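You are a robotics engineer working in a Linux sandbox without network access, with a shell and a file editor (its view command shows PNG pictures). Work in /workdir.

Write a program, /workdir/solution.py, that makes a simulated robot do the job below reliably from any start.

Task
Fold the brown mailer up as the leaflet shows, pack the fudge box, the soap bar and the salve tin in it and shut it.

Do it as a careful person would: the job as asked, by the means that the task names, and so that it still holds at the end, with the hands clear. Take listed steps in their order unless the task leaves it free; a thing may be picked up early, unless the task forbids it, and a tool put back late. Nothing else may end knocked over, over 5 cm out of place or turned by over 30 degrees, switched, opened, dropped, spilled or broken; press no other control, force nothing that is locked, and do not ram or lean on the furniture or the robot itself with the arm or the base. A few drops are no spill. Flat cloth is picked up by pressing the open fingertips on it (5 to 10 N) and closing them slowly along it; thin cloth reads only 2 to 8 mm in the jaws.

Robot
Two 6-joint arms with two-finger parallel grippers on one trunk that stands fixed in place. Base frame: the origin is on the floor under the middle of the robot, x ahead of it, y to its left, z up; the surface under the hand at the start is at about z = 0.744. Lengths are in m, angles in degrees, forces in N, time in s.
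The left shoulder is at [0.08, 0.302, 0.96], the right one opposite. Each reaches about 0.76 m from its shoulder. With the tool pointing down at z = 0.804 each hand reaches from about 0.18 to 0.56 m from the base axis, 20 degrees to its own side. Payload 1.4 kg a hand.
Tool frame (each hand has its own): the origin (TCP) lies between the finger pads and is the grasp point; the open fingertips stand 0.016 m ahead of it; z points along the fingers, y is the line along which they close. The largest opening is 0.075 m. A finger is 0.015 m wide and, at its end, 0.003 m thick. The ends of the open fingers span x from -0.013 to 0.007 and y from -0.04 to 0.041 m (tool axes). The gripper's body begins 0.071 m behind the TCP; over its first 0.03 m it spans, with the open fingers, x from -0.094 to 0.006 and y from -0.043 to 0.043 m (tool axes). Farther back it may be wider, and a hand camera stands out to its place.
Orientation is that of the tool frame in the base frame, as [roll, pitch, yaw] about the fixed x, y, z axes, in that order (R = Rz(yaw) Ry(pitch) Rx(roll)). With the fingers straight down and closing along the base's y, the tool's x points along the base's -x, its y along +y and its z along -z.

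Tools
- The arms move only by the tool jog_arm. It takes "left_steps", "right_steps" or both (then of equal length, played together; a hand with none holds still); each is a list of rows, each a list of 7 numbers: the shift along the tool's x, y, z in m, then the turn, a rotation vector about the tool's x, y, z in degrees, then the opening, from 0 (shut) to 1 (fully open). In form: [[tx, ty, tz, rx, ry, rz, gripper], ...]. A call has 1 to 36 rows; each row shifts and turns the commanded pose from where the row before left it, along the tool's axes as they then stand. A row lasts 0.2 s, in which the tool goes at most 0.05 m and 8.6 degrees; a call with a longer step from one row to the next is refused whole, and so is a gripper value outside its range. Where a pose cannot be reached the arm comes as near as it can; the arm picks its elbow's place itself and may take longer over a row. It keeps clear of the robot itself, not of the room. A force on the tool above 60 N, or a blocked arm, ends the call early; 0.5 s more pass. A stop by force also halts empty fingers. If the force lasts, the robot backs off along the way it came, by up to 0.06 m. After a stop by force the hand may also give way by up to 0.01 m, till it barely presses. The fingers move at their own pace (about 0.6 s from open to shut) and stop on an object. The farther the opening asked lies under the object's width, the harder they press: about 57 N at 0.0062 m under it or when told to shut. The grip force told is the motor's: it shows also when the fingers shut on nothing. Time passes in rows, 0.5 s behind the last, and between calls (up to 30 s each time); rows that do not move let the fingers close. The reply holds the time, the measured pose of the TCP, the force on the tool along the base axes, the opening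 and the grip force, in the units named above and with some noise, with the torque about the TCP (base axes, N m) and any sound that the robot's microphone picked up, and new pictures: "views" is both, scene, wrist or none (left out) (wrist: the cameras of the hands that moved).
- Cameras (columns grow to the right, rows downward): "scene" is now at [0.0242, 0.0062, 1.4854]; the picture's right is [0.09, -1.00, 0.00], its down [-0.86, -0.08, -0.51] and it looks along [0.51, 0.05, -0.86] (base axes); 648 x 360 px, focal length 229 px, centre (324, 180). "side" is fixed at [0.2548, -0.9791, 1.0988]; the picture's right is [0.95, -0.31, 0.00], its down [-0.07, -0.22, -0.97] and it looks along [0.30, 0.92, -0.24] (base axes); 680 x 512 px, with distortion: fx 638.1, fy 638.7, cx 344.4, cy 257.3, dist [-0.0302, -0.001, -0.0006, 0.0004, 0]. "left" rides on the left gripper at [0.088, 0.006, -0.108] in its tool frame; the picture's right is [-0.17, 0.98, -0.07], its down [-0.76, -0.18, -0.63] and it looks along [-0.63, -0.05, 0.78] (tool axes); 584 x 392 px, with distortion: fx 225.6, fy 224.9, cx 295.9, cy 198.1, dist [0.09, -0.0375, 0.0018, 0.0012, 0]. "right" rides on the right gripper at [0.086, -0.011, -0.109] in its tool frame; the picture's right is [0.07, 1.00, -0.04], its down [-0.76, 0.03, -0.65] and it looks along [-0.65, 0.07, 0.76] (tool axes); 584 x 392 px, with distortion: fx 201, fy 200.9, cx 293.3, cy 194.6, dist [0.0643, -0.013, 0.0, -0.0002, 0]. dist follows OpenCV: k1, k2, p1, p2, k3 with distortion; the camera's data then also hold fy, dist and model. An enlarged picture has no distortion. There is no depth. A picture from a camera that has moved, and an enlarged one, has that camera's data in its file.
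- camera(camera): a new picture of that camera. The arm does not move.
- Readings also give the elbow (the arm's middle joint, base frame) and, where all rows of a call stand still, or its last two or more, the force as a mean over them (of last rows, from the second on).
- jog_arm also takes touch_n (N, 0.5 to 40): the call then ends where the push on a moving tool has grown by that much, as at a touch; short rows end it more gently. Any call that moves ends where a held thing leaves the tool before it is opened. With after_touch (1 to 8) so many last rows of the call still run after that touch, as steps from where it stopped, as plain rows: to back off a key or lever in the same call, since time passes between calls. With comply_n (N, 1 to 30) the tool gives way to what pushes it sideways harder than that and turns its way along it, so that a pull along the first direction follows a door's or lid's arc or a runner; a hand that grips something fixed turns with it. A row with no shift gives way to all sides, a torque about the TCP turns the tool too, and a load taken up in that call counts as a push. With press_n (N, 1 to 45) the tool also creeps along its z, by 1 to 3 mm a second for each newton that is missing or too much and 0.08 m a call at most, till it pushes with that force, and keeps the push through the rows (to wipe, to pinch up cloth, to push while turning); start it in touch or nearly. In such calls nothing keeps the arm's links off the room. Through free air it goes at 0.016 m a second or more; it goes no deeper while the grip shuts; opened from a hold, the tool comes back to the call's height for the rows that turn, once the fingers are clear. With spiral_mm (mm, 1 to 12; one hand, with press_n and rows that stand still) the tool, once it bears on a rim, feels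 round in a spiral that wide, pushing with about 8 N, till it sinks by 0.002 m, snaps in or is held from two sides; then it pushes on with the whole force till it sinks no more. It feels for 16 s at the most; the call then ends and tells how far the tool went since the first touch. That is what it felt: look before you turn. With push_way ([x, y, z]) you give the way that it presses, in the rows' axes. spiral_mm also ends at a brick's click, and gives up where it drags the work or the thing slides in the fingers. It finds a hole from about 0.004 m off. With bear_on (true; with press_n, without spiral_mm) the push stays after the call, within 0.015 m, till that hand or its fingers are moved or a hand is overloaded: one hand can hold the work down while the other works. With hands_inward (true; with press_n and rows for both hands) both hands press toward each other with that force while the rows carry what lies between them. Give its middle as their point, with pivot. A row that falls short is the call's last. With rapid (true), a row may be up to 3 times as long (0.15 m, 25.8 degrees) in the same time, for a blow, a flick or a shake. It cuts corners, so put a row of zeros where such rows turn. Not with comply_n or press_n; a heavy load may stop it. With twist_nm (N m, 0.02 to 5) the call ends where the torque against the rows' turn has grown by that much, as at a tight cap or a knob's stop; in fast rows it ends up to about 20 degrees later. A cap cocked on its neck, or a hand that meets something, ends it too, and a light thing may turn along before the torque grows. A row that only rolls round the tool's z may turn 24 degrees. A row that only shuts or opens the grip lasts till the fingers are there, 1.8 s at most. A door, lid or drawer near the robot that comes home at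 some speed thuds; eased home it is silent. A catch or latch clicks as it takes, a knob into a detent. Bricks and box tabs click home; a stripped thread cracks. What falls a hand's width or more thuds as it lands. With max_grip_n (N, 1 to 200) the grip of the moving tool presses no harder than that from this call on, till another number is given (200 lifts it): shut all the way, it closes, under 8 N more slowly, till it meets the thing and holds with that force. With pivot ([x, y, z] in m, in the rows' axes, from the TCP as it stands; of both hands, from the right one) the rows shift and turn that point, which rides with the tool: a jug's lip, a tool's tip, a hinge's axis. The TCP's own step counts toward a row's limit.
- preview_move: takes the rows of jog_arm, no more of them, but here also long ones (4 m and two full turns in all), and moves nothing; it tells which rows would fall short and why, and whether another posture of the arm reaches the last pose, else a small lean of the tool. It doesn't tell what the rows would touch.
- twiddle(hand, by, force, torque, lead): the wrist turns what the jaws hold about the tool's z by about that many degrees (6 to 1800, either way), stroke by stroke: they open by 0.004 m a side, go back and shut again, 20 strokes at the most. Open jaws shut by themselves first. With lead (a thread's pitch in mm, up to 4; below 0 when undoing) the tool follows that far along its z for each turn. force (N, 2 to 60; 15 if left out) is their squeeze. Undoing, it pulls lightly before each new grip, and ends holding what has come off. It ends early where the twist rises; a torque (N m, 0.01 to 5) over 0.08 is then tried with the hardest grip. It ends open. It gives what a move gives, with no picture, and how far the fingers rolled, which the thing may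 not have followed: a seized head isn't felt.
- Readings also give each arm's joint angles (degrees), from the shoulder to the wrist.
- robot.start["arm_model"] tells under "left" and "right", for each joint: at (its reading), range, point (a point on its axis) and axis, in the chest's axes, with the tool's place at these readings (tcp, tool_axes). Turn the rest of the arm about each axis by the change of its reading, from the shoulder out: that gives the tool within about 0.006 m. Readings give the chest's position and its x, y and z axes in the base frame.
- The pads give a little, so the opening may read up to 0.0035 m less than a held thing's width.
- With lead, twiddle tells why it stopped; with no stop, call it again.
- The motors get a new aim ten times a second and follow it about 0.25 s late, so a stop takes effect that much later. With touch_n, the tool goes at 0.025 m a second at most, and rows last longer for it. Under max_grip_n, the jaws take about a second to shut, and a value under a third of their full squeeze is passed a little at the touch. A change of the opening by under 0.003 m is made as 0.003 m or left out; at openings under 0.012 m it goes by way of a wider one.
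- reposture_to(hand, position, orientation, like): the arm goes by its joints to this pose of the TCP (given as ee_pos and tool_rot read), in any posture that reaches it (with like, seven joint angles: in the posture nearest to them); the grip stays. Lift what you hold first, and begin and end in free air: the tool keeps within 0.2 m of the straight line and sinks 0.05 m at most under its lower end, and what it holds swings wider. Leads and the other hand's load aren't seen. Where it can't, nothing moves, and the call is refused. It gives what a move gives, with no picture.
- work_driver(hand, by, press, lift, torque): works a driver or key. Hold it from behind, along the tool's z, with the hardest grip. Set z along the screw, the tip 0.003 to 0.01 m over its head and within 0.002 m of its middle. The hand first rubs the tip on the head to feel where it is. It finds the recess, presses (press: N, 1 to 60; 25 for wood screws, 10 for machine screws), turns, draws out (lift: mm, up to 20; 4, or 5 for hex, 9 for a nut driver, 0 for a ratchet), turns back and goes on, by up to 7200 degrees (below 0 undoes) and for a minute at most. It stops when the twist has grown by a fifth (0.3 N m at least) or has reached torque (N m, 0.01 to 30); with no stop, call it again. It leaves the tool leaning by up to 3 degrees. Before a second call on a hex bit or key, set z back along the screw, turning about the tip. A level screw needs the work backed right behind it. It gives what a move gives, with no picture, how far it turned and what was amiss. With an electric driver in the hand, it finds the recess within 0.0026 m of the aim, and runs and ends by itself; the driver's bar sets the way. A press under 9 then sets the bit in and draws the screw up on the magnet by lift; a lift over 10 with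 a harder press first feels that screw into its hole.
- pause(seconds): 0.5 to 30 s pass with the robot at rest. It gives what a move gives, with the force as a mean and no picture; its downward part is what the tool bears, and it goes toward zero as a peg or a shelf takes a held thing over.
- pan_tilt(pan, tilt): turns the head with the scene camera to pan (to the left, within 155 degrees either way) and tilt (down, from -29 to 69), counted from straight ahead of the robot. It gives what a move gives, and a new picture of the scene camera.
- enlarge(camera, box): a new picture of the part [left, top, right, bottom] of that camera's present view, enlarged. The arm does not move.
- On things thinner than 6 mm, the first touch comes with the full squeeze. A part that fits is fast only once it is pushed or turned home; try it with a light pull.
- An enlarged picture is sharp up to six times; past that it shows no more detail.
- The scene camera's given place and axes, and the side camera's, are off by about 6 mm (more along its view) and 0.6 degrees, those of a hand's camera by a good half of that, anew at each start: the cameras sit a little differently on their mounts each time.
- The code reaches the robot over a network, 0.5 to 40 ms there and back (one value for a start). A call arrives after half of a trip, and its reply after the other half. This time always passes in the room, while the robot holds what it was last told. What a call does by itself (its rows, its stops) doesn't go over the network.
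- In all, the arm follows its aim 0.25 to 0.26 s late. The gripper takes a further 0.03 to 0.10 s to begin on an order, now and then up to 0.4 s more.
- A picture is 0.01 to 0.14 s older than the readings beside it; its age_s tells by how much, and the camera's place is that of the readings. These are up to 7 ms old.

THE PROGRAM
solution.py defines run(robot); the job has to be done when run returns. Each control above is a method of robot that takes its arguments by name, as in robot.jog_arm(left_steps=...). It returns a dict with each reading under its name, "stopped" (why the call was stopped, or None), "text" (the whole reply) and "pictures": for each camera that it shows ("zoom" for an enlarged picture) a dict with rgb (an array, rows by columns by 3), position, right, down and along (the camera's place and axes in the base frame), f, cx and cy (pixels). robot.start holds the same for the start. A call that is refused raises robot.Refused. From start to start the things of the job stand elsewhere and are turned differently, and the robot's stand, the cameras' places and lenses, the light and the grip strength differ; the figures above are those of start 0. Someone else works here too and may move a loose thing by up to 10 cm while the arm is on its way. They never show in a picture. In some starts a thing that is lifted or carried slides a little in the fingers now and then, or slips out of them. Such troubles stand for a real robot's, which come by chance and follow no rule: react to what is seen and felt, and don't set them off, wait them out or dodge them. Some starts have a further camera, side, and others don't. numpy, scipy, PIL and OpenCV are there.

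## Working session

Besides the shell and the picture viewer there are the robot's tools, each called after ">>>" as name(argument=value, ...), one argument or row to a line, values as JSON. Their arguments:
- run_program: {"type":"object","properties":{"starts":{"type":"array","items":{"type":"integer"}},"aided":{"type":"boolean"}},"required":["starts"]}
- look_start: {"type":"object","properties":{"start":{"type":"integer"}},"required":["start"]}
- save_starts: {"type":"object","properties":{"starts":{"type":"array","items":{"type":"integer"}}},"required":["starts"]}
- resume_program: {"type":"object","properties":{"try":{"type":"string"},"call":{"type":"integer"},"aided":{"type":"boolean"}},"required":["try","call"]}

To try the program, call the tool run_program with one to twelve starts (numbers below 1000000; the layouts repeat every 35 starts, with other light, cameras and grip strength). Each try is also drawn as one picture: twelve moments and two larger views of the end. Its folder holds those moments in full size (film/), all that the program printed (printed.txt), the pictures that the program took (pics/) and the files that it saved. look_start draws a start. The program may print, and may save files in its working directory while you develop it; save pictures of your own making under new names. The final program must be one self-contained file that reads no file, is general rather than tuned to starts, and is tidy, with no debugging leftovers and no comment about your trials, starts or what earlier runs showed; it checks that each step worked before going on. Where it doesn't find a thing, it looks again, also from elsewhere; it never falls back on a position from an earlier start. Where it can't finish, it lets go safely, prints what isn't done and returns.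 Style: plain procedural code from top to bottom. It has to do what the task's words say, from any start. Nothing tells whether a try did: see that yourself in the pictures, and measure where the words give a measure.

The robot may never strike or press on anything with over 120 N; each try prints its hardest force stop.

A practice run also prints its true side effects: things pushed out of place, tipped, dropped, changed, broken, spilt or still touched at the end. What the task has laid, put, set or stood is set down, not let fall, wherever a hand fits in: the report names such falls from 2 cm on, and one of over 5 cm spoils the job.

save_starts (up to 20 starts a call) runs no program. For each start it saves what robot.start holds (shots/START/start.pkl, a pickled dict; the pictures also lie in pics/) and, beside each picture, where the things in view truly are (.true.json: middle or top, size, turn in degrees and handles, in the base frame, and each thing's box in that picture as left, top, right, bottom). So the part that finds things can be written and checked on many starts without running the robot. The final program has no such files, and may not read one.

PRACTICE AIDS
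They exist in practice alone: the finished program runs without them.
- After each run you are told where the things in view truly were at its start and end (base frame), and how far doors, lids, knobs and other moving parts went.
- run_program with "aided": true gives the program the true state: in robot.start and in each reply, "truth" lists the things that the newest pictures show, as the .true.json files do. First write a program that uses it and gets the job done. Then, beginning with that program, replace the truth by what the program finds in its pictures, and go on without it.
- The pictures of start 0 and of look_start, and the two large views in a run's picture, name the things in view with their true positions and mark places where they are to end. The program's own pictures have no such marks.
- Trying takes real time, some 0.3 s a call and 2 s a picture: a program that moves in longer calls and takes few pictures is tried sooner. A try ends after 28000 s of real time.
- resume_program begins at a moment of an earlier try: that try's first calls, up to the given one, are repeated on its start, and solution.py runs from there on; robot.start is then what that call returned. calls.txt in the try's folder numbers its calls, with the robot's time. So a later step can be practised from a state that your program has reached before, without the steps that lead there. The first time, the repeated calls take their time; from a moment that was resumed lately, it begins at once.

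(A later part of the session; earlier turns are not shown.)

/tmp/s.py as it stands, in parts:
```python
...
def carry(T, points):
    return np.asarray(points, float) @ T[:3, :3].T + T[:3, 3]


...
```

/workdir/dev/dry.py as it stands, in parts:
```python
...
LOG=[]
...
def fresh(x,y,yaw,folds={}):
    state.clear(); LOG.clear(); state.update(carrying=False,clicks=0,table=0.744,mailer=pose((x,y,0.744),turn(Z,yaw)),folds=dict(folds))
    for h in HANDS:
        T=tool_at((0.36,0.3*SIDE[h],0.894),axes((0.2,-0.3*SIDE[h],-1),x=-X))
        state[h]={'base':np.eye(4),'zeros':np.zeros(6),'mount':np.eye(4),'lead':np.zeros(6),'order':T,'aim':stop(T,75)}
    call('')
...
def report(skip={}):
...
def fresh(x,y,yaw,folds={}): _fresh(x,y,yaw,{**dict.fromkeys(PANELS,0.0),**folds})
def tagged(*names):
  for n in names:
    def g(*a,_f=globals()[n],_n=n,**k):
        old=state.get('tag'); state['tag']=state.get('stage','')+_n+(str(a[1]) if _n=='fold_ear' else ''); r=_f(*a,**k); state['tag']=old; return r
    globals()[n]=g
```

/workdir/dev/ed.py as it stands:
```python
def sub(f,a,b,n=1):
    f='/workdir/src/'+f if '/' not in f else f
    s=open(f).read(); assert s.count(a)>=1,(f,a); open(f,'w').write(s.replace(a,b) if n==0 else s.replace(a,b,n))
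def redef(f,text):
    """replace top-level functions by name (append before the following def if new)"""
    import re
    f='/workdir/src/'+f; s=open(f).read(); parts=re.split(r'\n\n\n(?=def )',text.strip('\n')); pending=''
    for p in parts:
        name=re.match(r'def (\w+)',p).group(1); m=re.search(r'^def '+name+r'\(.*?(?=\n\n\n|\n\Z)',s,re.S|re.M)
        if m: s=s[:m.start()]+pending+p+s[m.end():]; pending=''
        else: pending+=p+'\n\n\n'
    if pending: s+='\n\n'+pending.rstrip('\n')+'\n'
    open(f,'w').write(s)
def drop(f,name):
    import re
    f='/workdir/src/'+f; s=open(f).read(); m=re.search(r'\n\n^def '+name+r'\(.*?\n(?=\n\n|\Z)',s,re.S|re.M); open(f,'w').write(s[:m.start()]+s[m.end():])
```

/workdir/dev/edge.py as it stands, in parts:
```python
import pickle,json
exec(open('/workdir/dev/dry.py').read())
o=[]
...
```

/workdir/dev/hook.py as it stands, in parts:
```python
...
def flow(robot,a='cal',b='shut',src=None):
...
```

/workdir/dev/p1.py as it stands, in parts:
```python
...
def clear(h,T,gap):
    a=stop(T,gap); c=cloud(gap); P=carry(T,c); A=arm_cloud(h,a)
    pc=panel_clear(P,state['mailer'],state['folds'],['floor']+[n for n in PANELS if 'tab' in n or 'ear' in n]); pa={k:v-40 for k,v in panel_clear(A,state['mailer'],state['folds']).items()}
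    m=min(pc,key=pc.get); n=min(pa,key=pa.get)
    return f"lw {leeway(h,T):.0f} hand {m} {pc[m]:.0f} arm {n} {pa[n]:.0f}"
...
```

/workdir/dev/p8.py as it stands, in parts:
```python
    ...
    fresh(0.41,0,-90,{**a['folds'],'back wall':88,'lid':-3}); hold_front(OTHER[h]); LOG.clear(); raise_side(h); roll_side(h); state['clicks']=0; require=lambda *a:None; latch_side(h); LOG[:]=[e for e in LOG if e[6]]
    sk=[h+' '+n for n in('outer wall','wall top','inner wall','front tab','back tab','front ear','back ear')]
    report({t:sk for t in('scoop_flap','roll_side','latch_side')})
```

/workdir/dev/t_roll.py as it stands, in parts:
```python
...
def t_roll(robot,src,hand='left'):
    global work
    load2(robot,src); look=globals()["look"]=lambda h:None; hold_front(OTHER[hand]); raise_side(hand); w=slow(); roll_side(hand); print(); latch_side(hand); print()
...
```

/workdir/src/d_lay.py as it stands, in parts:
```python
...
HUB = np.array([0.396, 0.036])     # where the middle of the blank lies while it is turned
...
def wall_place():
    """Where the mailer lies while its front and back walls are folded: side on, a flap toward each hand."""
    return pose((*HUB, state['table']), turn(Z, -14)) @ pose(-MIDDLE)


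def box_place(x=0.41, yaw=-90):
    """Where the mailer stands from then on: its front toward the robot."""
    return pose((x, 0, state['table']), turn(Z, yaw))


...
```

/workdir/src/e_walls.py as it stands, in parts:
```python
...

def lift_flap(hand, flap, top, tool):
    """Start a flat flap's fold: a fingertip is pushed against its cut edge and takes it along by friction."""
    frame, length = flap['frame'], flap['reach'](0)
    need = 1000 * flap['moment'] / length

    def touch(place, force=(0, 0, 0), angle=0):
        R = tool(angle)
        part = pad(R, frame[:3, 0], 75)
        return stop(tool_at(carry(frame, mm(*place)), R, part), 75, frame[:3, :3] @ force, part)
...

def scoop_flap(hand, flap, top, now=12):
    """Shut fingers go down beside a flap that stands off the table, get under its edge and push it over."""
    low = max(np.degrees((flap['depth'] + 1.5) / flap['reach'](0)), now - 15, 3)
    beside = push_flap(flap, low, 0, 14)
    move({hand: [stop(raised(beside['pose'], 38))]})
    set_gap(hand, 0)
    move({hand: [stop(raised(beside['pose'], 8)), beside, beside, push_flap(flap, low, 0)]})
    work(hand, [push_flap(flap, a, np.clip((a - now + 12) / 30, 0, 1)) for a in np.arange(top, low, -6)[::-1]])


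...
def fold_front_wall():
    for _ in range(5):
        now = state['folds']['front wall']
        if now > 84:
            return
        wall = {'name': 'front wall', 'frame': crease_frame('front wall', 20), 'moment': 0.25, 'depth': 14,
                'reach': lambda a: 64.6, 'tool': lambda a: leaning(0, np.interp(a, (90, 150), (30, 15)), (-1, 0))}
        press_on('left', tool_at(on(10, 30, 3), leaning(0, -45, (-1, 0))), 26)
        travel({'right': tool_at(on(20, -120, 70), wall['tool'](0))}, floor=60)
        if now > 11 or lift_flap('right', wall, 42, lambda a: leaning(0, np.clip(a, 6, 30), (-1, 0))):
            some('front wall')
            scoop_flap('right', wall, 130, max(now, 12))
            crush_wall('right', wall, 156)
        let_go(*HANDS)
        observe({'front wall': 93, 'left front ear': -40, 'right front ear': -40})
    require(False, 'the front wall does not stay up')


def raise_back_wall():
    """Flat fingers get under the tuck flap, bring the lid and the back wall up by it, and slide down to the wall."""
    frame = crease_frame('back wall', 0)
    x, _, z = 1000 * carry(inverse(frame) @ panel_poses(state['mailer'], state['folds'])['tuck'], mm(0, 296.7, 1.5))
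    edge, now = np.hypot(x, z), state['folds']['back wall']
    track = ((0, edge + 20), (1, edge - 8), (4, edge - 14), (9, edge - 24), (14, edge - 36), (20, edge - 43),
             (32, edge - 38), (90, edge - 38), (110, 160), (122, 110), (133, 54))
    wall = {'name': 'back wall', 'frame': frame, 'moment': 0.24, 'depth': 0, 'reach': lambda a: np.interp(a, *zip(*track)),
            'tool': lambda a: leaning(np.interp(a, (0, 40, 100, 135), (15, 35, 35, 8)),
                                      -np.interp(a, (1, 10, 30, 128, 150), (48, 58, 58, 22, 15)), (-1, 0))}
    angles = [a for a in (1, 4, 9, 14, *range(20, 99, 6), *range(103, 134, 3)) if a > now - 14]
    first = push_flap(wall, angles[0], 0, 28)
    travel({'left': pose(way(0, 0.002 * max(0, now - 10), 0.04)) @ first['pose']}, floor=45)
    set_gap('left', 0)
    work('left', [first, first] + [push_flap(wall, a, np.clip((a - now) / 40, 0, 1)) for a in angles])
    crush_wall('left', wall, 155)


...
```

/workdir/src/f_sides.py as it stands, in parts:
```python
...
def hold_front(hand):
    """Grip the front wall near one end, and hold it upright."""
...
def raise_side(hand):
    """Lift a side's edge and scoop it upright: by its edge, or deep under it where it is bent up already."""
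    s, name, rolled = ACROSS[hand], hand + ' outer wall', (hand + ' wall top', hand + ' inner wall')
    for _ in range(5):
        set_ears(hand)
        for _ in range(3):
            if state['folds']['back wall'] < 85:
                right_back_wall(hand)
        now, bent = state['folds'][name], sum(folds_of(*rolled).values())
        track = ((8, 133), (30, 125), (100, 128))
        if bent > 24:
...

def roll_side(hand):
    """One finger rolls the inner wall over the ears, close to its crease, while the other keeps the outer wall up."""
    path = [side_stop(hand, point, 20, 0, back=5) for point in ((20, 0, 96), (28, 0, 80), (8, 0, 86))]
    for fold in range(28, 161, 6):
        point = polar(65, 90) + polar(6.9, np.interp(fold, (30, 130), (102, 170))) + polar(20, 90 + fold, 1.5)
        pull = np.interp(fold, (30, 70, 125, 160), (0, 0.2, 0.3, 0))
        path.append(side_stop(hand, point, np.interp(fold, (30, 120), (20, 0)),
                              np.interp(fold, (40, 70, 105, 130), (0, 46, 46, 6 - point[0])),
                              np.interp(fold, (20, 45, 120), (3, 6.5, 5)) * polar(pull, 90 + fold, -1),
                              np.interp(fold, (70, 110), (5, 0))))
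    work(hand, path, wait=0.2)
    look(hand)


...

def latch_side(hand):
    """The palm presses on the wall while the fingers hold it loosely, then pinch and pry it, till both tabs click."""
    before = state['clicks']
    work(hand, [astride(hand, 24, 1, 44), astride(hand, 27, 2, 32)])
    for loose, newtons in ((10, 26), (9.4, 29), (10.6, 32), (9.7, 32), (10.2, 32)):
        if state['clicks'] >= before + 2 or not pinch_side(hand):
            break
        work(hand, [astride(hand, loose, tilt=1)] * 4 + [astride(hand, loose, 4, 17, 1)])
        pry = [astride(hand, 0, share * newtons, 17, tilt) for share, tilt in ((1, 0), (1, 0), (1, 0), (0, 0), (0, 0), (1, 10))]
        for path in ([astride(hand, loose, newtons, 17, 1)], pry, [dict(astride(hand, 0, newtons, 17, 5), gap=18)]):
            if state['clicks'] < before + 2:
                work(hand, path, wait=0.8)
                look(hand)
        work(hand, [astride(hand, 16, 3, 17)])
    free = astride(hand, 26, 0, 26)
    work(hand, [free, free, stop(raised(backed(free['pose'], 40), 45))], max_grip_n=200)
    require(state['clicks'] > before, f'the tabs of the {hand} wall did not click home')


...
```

```bash
cd /workdir && cat > dev/s9.py <<'EOF'
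exec(open('/workdir/dev/dry.py').read())
tagged('scoop_flap','roll_side','latch_side','lift_flap')
for h in HANDS:
  for bent in (0,30):
    fresh(0.41,0,-90,{'front wall':90,'back wall':88,'lid':-6,'tuck':17,**{n:88 for n in PANELS if 'ear' in n},h+' wall top':bent})
    state['room']=None; look_up=lambda *a:1
    hold_front(OTHER[h]); LOG.clear(); raise_side(h)
    if bent:
        roll_side(h)
        try: latch_side(h)
        except RuntimeError: pass
    report({t:[h+' '+p for p in ('outer wall','wall top','inner wall','front tab','back tab')] for t in ('scoop_flap','roll_side','latch_side','lift_flap')})
EOF
python3 dev/s9.py
```

```text
lift_flap left 37 leeway 37 [-10, 8, 112, 51, 72, -7] hands 161 table 40 {'left wing': 12}
lift_flap right 23 leeway 49 [33, 32, 126, 23, 71, -53] hands 161 table 70 {'front wall': 0}
scoop_flap left 26 leeway 38 [10, 12, 137, -14, 66, 30] hands 77 table 18 {}
scoop_flap right 16 leeway 49 [33, 32, 126, 23, 71, -53] hands 77 table 70 {'front wall': 0}
None left 5 leeway 37 [-10, 8, 112, 51, 72, -7] hands 245 table 64 {}
scoop_flap left 25 leeway 37 [11, 16, 138, -20, 67, 32] hands 77 table 20 {}
scoop_flap right 17 leeway 49 [33, 32, 126, 23, 71, -53] hands 77 table 70 {'front wall': 0}
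roll_side left 27 leeway 37 [19, 14, 138, -18, 83, 31] hands 52 table 53 {'left back ear': 7}
roll_side right 27 leeway 49 [32, 32, 126, 26, 74, -53] hands 56 table 70 {'front wall': 0}
latch_side left 270 leeway 18 [36, 40, 134, -8, 113, 28] hands 18 table 7 {'front wall': 9, 'left front ear': 0, 'left back ear': 0, 'ARM left inner wall': 2, 'ARM left front tab': 0}
latch_side right 270 leeway 49 [33, 32, 126, 25, 70, -53] hands 38 table 70 {'front wall': 0}
lift_flap right 37 leeway 37 [-10, 8, 112, 51, 72, -7] hands 161 table 40 {'right wing': 12}
lift_flap left 23 leeway 49 [33, 32, 126, 23, 71, -53] hands 161 table 70 {'front wall': 0}
scoop_flap right 26 leeway 38 [10, 12, 137, -14, 66, 30] hands 77 table 18 {}
scoop_flap left 16 leeway 49 [33, 32, 126, 23, 71, -53] hands 77 table 70 {'front wall': 0}
None right 5 leeway 37 [-10, 8, 112, 51, 72, -7] hands 245 table 64 {}
scoop_flap right 25 leeway 37 [11, 16, 138, -20, 67, 32] hands 77 table 20 {}
scoop_flap left 17 leeway 49 [33, 32, 126, 23, 71, -53] hands 77 table 70 {'front wall': 0}
roll_side right 27 leeway 37 [19, 14, 138, -18, 83, 31] hands 52 table 53 {'right back ear': 7}
roll_side left 27 leeway 49 [32, 32, 126, 26, 74, -53] hands 56 table 70 {'front wall': 0}
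latch_side right 270 leeway 18 [36, 40, 134, -8, 113, 28] hands 18 table 7 {'front wall': 9, 'right front ear': 0, 'right back ear': 0, 'ARM right inner wall': 2, 'ARM right front tab': 0}
latch_side left 270 leeway 49 [33, 32, 126, 25, 70, -53] hands 38 table 70 {'front wall': 0}
```

```bash
cd /workdir && sed -n 45,290p src/d_lay.py
```

```text
def grip_pose(place, pitch, roll=0):
    """The tool pose that grips an item across its width, the fingers pitched toward its x."""
    R = place[:3, :3] @ turn(X, roll) @ axes((sin(pitch), 0, -cos(pitch)), x=-X)
    return tool_at(carry(place, mm(0, 0, -5)), R, TIP - mm(0, 0, 8))


def choose_grip(name, place, pitches):
    """The best hand, turn of the item's pose, pitch and roll for gripping it there; None if it is out of reach."""
    others = [item_corners(other, item['pose'], item['size']) for other, item in state['goods'].items() if other != name]
    turns = range(0, 360, 20) if name == 'salve tin' else (0, 180, 12, -12, 168, 192)
    hand, options = 'left' if place[1, 3] > 0 else 'right', []
    for yaw, pitch, roll in [(yaw, pitch, roll) for yaw in turns for pitch in pitches for roll in (0, 10, -10)]:
        T = grip_pose(place @ pose(axes=turn(Z, yaw)), pitch, roll)
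        if can_go(hand, T, 5) and can_go(hand, raised(T, 60), 5):
            fingers = carry(T, mm(*[(x, y, z) for y in (-42, 42) for x, z in ((4, -5), (-3, 16), (-25, 0))]))
            crowded = sum(cv2.pointPolygonTest(cv2.convexHull(np.float32(corners[:, :2])), tuple(point[:2]), True) > -0.004
                          for corners in others for point in fingers)
            askew = (roll != 0) + (name != 'salve tin' and yaw % 180 != 0)
            options.append((20 * crowded + 25 * askew + abs(pitch - 15) / 4 - min(leeway(hand, T), 30), yaw, pitch, roll))
    return (hand, *min(options)[1:]) if options else None


def fly(hand, T, gap=None, **options):
    """Take a hand over the table to a pose beside the mailer."""
    return move({hand: swing(hand, T, state['table'] + 0.055, gap)}, speed=0.25, spin=70, **options)


def pick_up(name, pitches):
    """Grip an item and raise it. Returns the hand, the item's pose and the grip's; None if that didn't work."""
    for _ in range(4):
        place = state['goods'][name]['pose']
        choice = choose_grip(name, place, pitches)
        if choice is None:
            return None
        hand, yaw, pitch, roll = choice
        place = place @ pose(axes=turn(Z, yaw))
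        fly(hand, raised(grip_pose(place, pitch, roll), 55), 75, wait=0.6, views='wrist')
        item = see_item(name, *hand_camera(hand), distance_to(place[:, 3]) < 0.15)
        if item is None:
            return None
        state['goods'][name] = item
        turned = wrap(2 * heading(place[:3, :3].T @ item['pose'][:3, 0])) / 2 * (name != 'salve tin')
        if np.linalg.norm(offset(place, item['pose'])[0]) < 0.02 and abs(turned) < 12:
            break
    else:
        return None
    place = pose(item['pose'][:3, 3], turn(Z, turned + wrap(2 * yaw) / 2 * (name != 'salve tin')) @ place[:3, :3])
    grip = grip_pose(place, pitch, roll)
    move({hand: [stop(raised(grip, 40), min(75, 1000 * item['size'][1] + 22)), stop(raised(grip, 8)), stop(grip)]}, speed=0.1)
    width = 1
    while opening(hand) < width - 0.001:
        width = opening(hand)
        move({hand: [stop(grip, 0)]}, wait=0.6, max_grip_n=GOODS[name]['grip'])
    state['carrying'] = (hand, grip) if abs(width - item['size'][1]) < 0.008 else None
    if state['carrying'] and move({hand: [stop(raised(grip, 10)), stop(raised(grip, 40))]}, speed=0.08):
        if abs(opening(hand) - width) < 0.003:
            item['size'] = item['size'] * (width + GOODS[name]['give']) / item['size'][1]
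            return hand, place, grip
    open_and_rise(hand, 75)
    return None


def open_and_rise(hand, gap, height=60):
    state['carrying'] = None
    T = state[hand]['aim']['pose']
    move({hand: [stop(T, gap)] * 4 + [stop(raised(T, 10)), stop(raised(T, height))]}, speed=0.12, max_grip_n=200)


def set_down(hand, T, height=60, slack=16):
    """Lower what the hand carries till it stands, and let go. False if it slipped out before."""
    held = move({hand: [stop(raised(T, up)) for up in (14, 8, 4, 1, -2)]}, speed=0.1)
    open_and_rise(hand, 1000 * opening(hand) + slack, height)
    return held


HUB = np.array([0.396, 0.036])     # where the middle of the blank lies while it is turned
ANY_PITCH, PACKING_PITCH = (0, 15, 32, 45), (35,)


def elbow_room(points):
    """How far the middle of an item lies from where it would be in the way of the folding."""
    behind_tuck = carry(wall_place(), mm(10, 325, 0))[:2]
    return np.minimum(np.linalg.norm(points[..., :2] - HUB, axis=-1) - 0.33,
                      np.linalg.norm(points[..., :2] - behind_tuck, axis=-1) - 0.115)


def free_places(name, side):
    """Poses on the table, near ones first, where an item is out of the way and easy to take again."""
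    grid = table_grid(CELL) + TALL * Z
    needs = [state['inside'] - 0.075, state['room'] - 0.06, side * grid[..., 1] - 0.1]
    needs += [distance_to(item['pose'][:, 3]) - 0.115 for other, item in state['goods'].items() if other != name]
    wishes = [2 * elbow_room(grid), elbow_room(grid) - 0.04, state['room'] - 0.12, distance_to(on(0, 60, 0)) - 0.32,
              grid[..., 0] - 0.3, 0.56 - grid[..., 0]]
    cost = distance_to(state['goods'][name]['pose'][:, 3]) - 200 * np.minimum(needs, 0).sum(0) - 8 * np.minimum(wishes, 0).sum(0)
    spots = grid[::3, ::3].reshape(-1, 3)[cost[::3, ::3].argsort(None)[:12]]
    return [pose(spot, turn(Z, yaw)) for spot in spots for yaw in (0, 20, -20, 40, -40, 60, -60, 90, -90)]


def put_aside(name):
    """Move an item to where it is out of the way and can be gripped as the packing needs."""
    taken = pick_up(name, ANY_PITCH)
    if taken is not None:
        hand, place, grip = taken
        for spot in free_places(name, SIDE[hand]) + [pose(place[:3, 3])]:
            goal = spot @ pose(axes=place[:3, :3])
            T = goal @ inverse(place) @ grip
            if can_go(hand, T) and can_go(hand, raised(T, 60)) and any(
                    can_go(hand, grip_pose(goal @ pose(axes=turn(Z, yaw)), PACKING_PITCH[0]), 15) for yaw in (0, 180)):
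                break
        if fly(hand, raised(T, 40)):
            set_down(hand, T)
        else:
            open_and_rise(hand, 75)
    find_item(name)


def clear_table():
    """Find the goods, and move those aside that lie where the mailer is folded."""
    for name in GOODS:
        find_item(name)
    for name in sorted(GOODS, key=lambda name: -abs(state['goods'][name]['pose'][1, 3])):
        for _ in range(4):
            if elbow_room(state['goods'][name]['pose'][:3, 3]) < 0:
                put_aside(name)


MIDDLE = mm(0, 60, 0)      # the flat blank's centre of friction
SPREAD = 0.141             # how far from there the friction acts, in the mean


def edge_pushes():
    """Pushes on the blank's straight edges: the fingertip's place, the edge's outward direction, the push's way."""
    roomy = ~np.any([within(name, EDGE_POINTS + 0.016 * EDGE_OUTWARD, 0.012) for name in PANELS], 0)
    straight = np.all([np.any([within(name, EDGE_POINTS + s * np.cross(Z, EDGE_OUTWARD), 0.002) for name in PANELS], 0)
                       for s in (-0.013, 0.013)], 0)
    return [((EDGE_POINTS[i] + 0.004 * EDGE_OUTWARD[i]) * (1, 1, 0), EDGE_OUTWARD[i], turn(Z, slant) @ -EDGE_OUTWARD[i])
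            for i in np.flatnonzero(roomy & straight)[::2] for slant in (-18, 0, 18)]


def pushed(point, push, far):
    """How the blank moves, in its own frame, when a fingertip pushes a point of it so far."""
    rate = np.cross(point - MIDDLE, push)[2] / SPREAD ** 2 + 1e-6
    pivot = MIDDLE + np.cross(Z, push) / rate
    return about(pivot, Z, np.degrees(np.sign(rate) * far / np.linalg.norm(point - pivot)))


def glides(hand, T, ahead):
    """Whether fingertips that bear on the table slide that way, and don't dig in as the soft joints give."""
    frames = links(hand, true_angles(hand, T))
    levers = np.array([torques(hand, frames, carry(frames[-1], TIP), force) for force in (X, Y, Z)])
    stuck = np.linalg.solve(levers / STIFFNESS @ levers.T, ahead)
    return -stuck[2] < 0.5 * np.hypot(*stuck[:2]) and carry(T, SHUT_HAND_CORNERS)[:, 2].min() > state['table'] + 0.013


def pushing_poses(track):
    """A hand and its tool poses that take the shut fingertips along a track on the table; None if none does."""
    for hand in sorted(HANDS, key=lambda hand: -SIDE[hand] * track[:, 1].mean()):
        outs = (track - (0.06, 0.3 * SIDE[hand], 0)) * (1, 1, 0)
        for roll, least in ((85, 5), (45, 0), (0, 0), (85, -15), (45, -12), (105, 42), (98, 47)):
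            tilts = np.clip(250 * (np.linalg.norm(outs, axis=1) + 0.044 * cos(roll) - 0.47), least, 55)
            poses = [tool_at(point, axes(out * sin(tilt) - Z * cos(tilt), x=-out) @ turn(Z, -SIDE[hand] * roll))
                     for point, out, tilt in zip(track, unit(outs), tilts)]
            if (SIDE[hand] * track[:, 1] > -0.03).all() and all(
                    glides(hand, T, ahead) and can_go(hand, T, 8) and can_go(hand, raised(T, 60), 8)
                    for T, ahead in zip(poses, unit(np.gradient(track, axis=0)))):
                return hand, poses
    return None


def plan_push(goal, in_vain):
    """The push that brings the blank nearest to a pose, as a hand and its tool poses; None if none helps."""
    def cost(place):
        far = np.linalg.norm(carry(place, MIDDLE) - carry(goal, MIDDLE))
        return np.hypot(far + 5 * far ** 2, 0.005 * wrap(heading(place[:, 0]) - heading(goal[:, 0]))) + 5 * far ** 2

    def safety(place):
        outline = carry(place, EDGE_POINTS[::3])
        return min(look_up('room', outline).min() - 0.025, look_up('inside', carry(place, MIDDLE)) - 0.08,
                   outline[:, 0].min() - 0.15, 0)

    start = state['mailer']
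    options = [(cost(start @ pushed(point, push, far)) + 0.1 * far, point, outward, push, far)
               for point, outward, push in edge_pushes() for far in (0.012, 0.022, 0.035, 0.05, 0.07, 0.1, 0.13, 0.17, 0.21)]
    for after, point, outward, push, far in sorted(options, key=lambda option: option[0]):
        if after > cost(start):
            break
        if any(np.linalg.norm(carry(start, point) - spot) < 0.05 for spot in in_vain):
            continue
        places = [start @ pushed(point, push, u) for u in np.linspace(0, far, 2 + int(far / 0.03))]
        track = np.array([carry(start, point + 0.012 * outward)] + [carry(place, point) for place in places])
        apart = min(np.linalg.norm(track - item['pose'][:3, 3], axis=1).min() for item in state['goods'].values())
        if apart > 0.08 and look_up('inside', track).min() > 0.015 and min(map(safety, places)) > safety(start) - 0.004:
            found = pushing_poses(track)
            if found is not None:
                state['expected'] = places[-1]
                return found
    return None


def push_blank(hand, poses):
    """Shut fingertips land on the table beside the blank and slide along their poses, unless they stick."""
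    ways = unit(np.gradient([carry(T, TIP) for T in poses], axis=0))
    path = [stop(raised(T, -1), force=1.1 * ahead - 1.2 * Z) for T, ahead in zip(poses, ways)]
    travel({hand: raised(poses[0], 55)}, floor=55, gap=0)
    move({hand: [stop(raised(poses[0], up)) for up in (14, 6, 1, -3, -5)] + path[1:3]}, speed=0.1)
    for i in range(3, len(path), 2):
        if np.linalg.norm(lag(hand)) < 0.018:
            move({hand: path[i:i + 2]}, speed=0.1)
    back = pose(-0.005 * ways[-1]) @ tool_pose(hand)
    move({hand: [stop(back, force=-Z), stop(raised(back, 5)), stop(raised(back, 70))]}, speed=0.15)
    stand_by(hand)


def wall_place():
    """Where the mailer lies while its front and back walls are folded: side on, a flap toward each hand."""
    return pose((*HUB, state['table']), turn(Z, -14)) @ pose(-MIDDLE)


def box_place(x=0.41, yaw=-90):
    """Where the mailer stands from then on: its front toward the robot."""
    return pose((x, 0, state['table']), turn(Z, yaw))


def astray(goal):
    """How far the mailer is from a pose, where 1 is a centimetre or three degrees."""
    shift, spin = np.linalg.norm(offset(state['mailer'] @ pose(MIDDLE), goal @ pose(MIDDLE)), axis=1)
    return max(shift / 0.01, np.degrees(spin) / 3)


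def lay_square():
    """Push the flat blank, stroke by stroke, to where its front and back walls are folded."""
    in_vain = []
    locate_blank()
    for stroke in range(30):
        before = state['mailer']
        plan = plan_push(wall_place(), in_vain) if astray(wall_place()) > 1 + stroke / 30 else None
        if plan is None:
            break
        push_blank(*plan)
        locate_blank()
        in_vain = in_vain + [carry(plan[1][1], TIP)] if astray(before) < 0.6 else []
    require(astray(wall_place()) < 2.5, 'the flat mailer cannot be laid square')
```

```bash
cd /workdir && cat > /tmp/e.py <<'EOF'
exec(open('/workdir/dev/ed.py').read())
redef('d_lay.py','''
def elbow_room(points):
    """How far the middle of an item lies from where it would be in the way of the folding."""
    busy = ((HUB, 0.33), (carry(wall_place(), mm(10, 325, 0)), 0.115), (carry(box_place(), mm(262, -8, 0)), 0.07))
    return np.min([np.linalg.norm(points[..., :2] - middle[:2], axis=-1) - radius for middle, radius in busy], 0)
''')
EOF
python3 /tmp/e.py; cat >> dev/t_roll.py <<'EOF'
look=brief
EOF
cat > dev/sol_flow.py <<'EOF'
exec(open('/workdir/dev/hook.py').read()); exec(open('/workdir/dev/t_roll.py').read())
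def run(robot): flow(robot)
EOF
cp dev/sol_flow.py solution.py; cat src/g_pack.py; cat dev/S.sh
```

```text
# ---------------------------------------------------------------- packing

SIDE_IN_BOX = {'fudge box': -1, 'soap bar': 1, 'salve tin': 0}


def look_inside():
    """See which of the goods are in the box, and between which corners, in mm, each of them lies."""
    observe({})
    picture, camera = close_up(on(0, 0, 30), 0.11)
    x, y = np.meshgrid(np.arange(-92, 93), np.arange(-58, 59))
    points = carry(state['mailer'], np.stack([x, y, 0 * x + 23], -1) / 1000)
    rgb = cv2.blur(colours_at(picture, pixels(picture, camera, points)), (3, 3))
    card = np.median(colours_at(picture, pixels(picture, camera, [[on(a, 57, 52) for a in range(-70, 71)]]))[0], 0)
    hue, green, light = np.moveaxis(tints(rgb, card) - tints(card, card), 2, 0)
    state['packed'], free = {}, light > -0.9
    for name, mask in (('soap bar', (green > 0.15) & (hue < 0.2)), ('salve tin', (hue > 0.33) & (light > 0)),
                       ('fudge box', (hue < -0.11) & (light > -0.3))):
        mask = cv2.morphologyEx(cv2.morphologyEx(np.uint8(mask & free), cv2.MORPH_CLOSE, disc(4)), cv2.MORPH_OPEN, disc(4)) > 0
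        if mask.sum() > 400:
            state['packed'][name], free = np.percentile(np.c_[x[mask], y[mask]], (0.1, 99.9), 0), free & ~mask


def berth(name):
    """Where an item lies in the box, in mm from the middle: the tin between the others, and all clear of the wings."""
    fudge, soap, tin = (1000 * state['goods'][kind]['size'][1] for kind in GOODS)
    half, packed = min(79.5, (fudge + soap + tin + 22) / 2), state['packed']
    if name == 'salve tin':
        return np.clip((packed['fudge box'][1, 0] + packed['soap bar'][0, 0]) / 2, -20, 20) if len(packed) == 2 else 0
    return fudge / 2 - half if name == 'fudge box' else half - soap / 2


def inside_box(name, inward=0, up=0):
    """The tool pose that brings an item to the box's floor. The hand leans off the near wall, so one edge lands first."""
    s = SIDE_IN_BOX[name]
    x = berth(name) - s * inward
    level = grip_pose(state['mailer'] @ pose(mm(x, 1, 3) + TALL * Z, turn(Z, 90)), PACKING_PITCH[0])
    return raised(about(on(x - 500 * s * state['goods'][name]['size'][1], 0, 3), way(0, -1, 0), 16 * s) @ level, up)


def put_in(name):
    """Bring an item into the box, unless it isn't gripped or slips out on the way."""
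    taken = pick_up(name, PACKING_PITCH)
    if taken is None:
        return
    hand = taken[0]
    if fly(hand, aside(hand, inside_box(name, 14, 35))):
        observe({})
        over = pose(way(0, -0.02, 0)) @ inside_box(name, 14, 78)
        way_down = [inside_box(name, *at) for at in ((14, 76), (14, 72), (14, 68), (12, 50), (8, 34), (3, 28))]
        if move({hand: [stop(T) for T in [aside(hand, over), over] + way_down]}, wait=0.4):
            look(hand)
            aim = pose(0.7 * lag(hand) * (1, 1, 0))
            set_down(hand, aim @ inside_box(name), 12, 1000 * GOODS[name]['give'] + 4 + 3 * abs(SIDE_IN_BOX[name]))
            where(hand)
            move({hand: [stop(aim @ T) for T in way_down[:1:-1] + [over]]})
            stand_by(hand)
            return
    open_and_rise(hand, 50)
    stand_by(hand)


def draw_in(hand):
    """Shut fingertips go down by the wall on the hand's side, and draw the goods clear of where the wing comes down."""
    s = ACROSS[hand]
    R = turn(way(0, -s, 0), 19) @ leaning(0, PACKING_PITCH[0], (0, -1))
    path = [tool_at(on(s * x, 7, z), R) for x, z in ((70, 85), (72, 65), (83, 44), (88, 34), (88, 26), (88, 18), (86, 15),
                                                     (82, 15), (79, 15), (79, 15), (83, 20), (83, 36))]
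    over = pose(way(0, -0.02, 0)) @ path[0]
    travel({hand: over}, gap=0)
    move({hand: [stop(T) for T in path + path[1::-1] + [over]]}, speed=0.1)
    stand_by(hand)


def pack_goods():
    look_inside()
    for name in GOODS:
        for _ in range(7):
            if name in state['packed']:
                break
            if astray(box_place()) > 2:
                hold_front('right')
                release('right')
            find_item(name)
            if choose_grip(name, state['goods'][name]['pose'], PACKING_PITCH) is None:
                put_aside(name)
            else:
                put_in(name)
                look_inside(); inbox()
        require(name in state['packed'], f'the {name} cannot be packed')
    for hand in HANDS * 2:
        if max((ACROSS[hand] * corners[:, 0]).max() for corners in state['packed'].values()) > 80.5:
            draw_in(hand)
            look_inside(); inbox()
#!/bin/bash
# S.sh 115 : one-screen summary of a batch
for d in /workdir/runs/$1*; do echo "== $(basename $d) $(grep SAVED $d/log.txt | sed 's/SAVED //; s/ at call /@/; s/ t=.*//' | tr '\n' ' ') $(grep SAVED $d/log.txt | tail -1 | sed 's/.* t=/t=/')"; grep -E "NOTE|^Not done" $d/log.txt | grep -v "click" | sed 's/hand out of reach, approached as far as the arm can//; s/(1 is at the shoulder)//' | cut -c1-150 | head -${2:-4}; grep " goods \[" $d/log.txt | tail -1; tail -3 $d/log.txt | grep "^  *bw\|^  *[a-z]*=" | tail -1; done
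```

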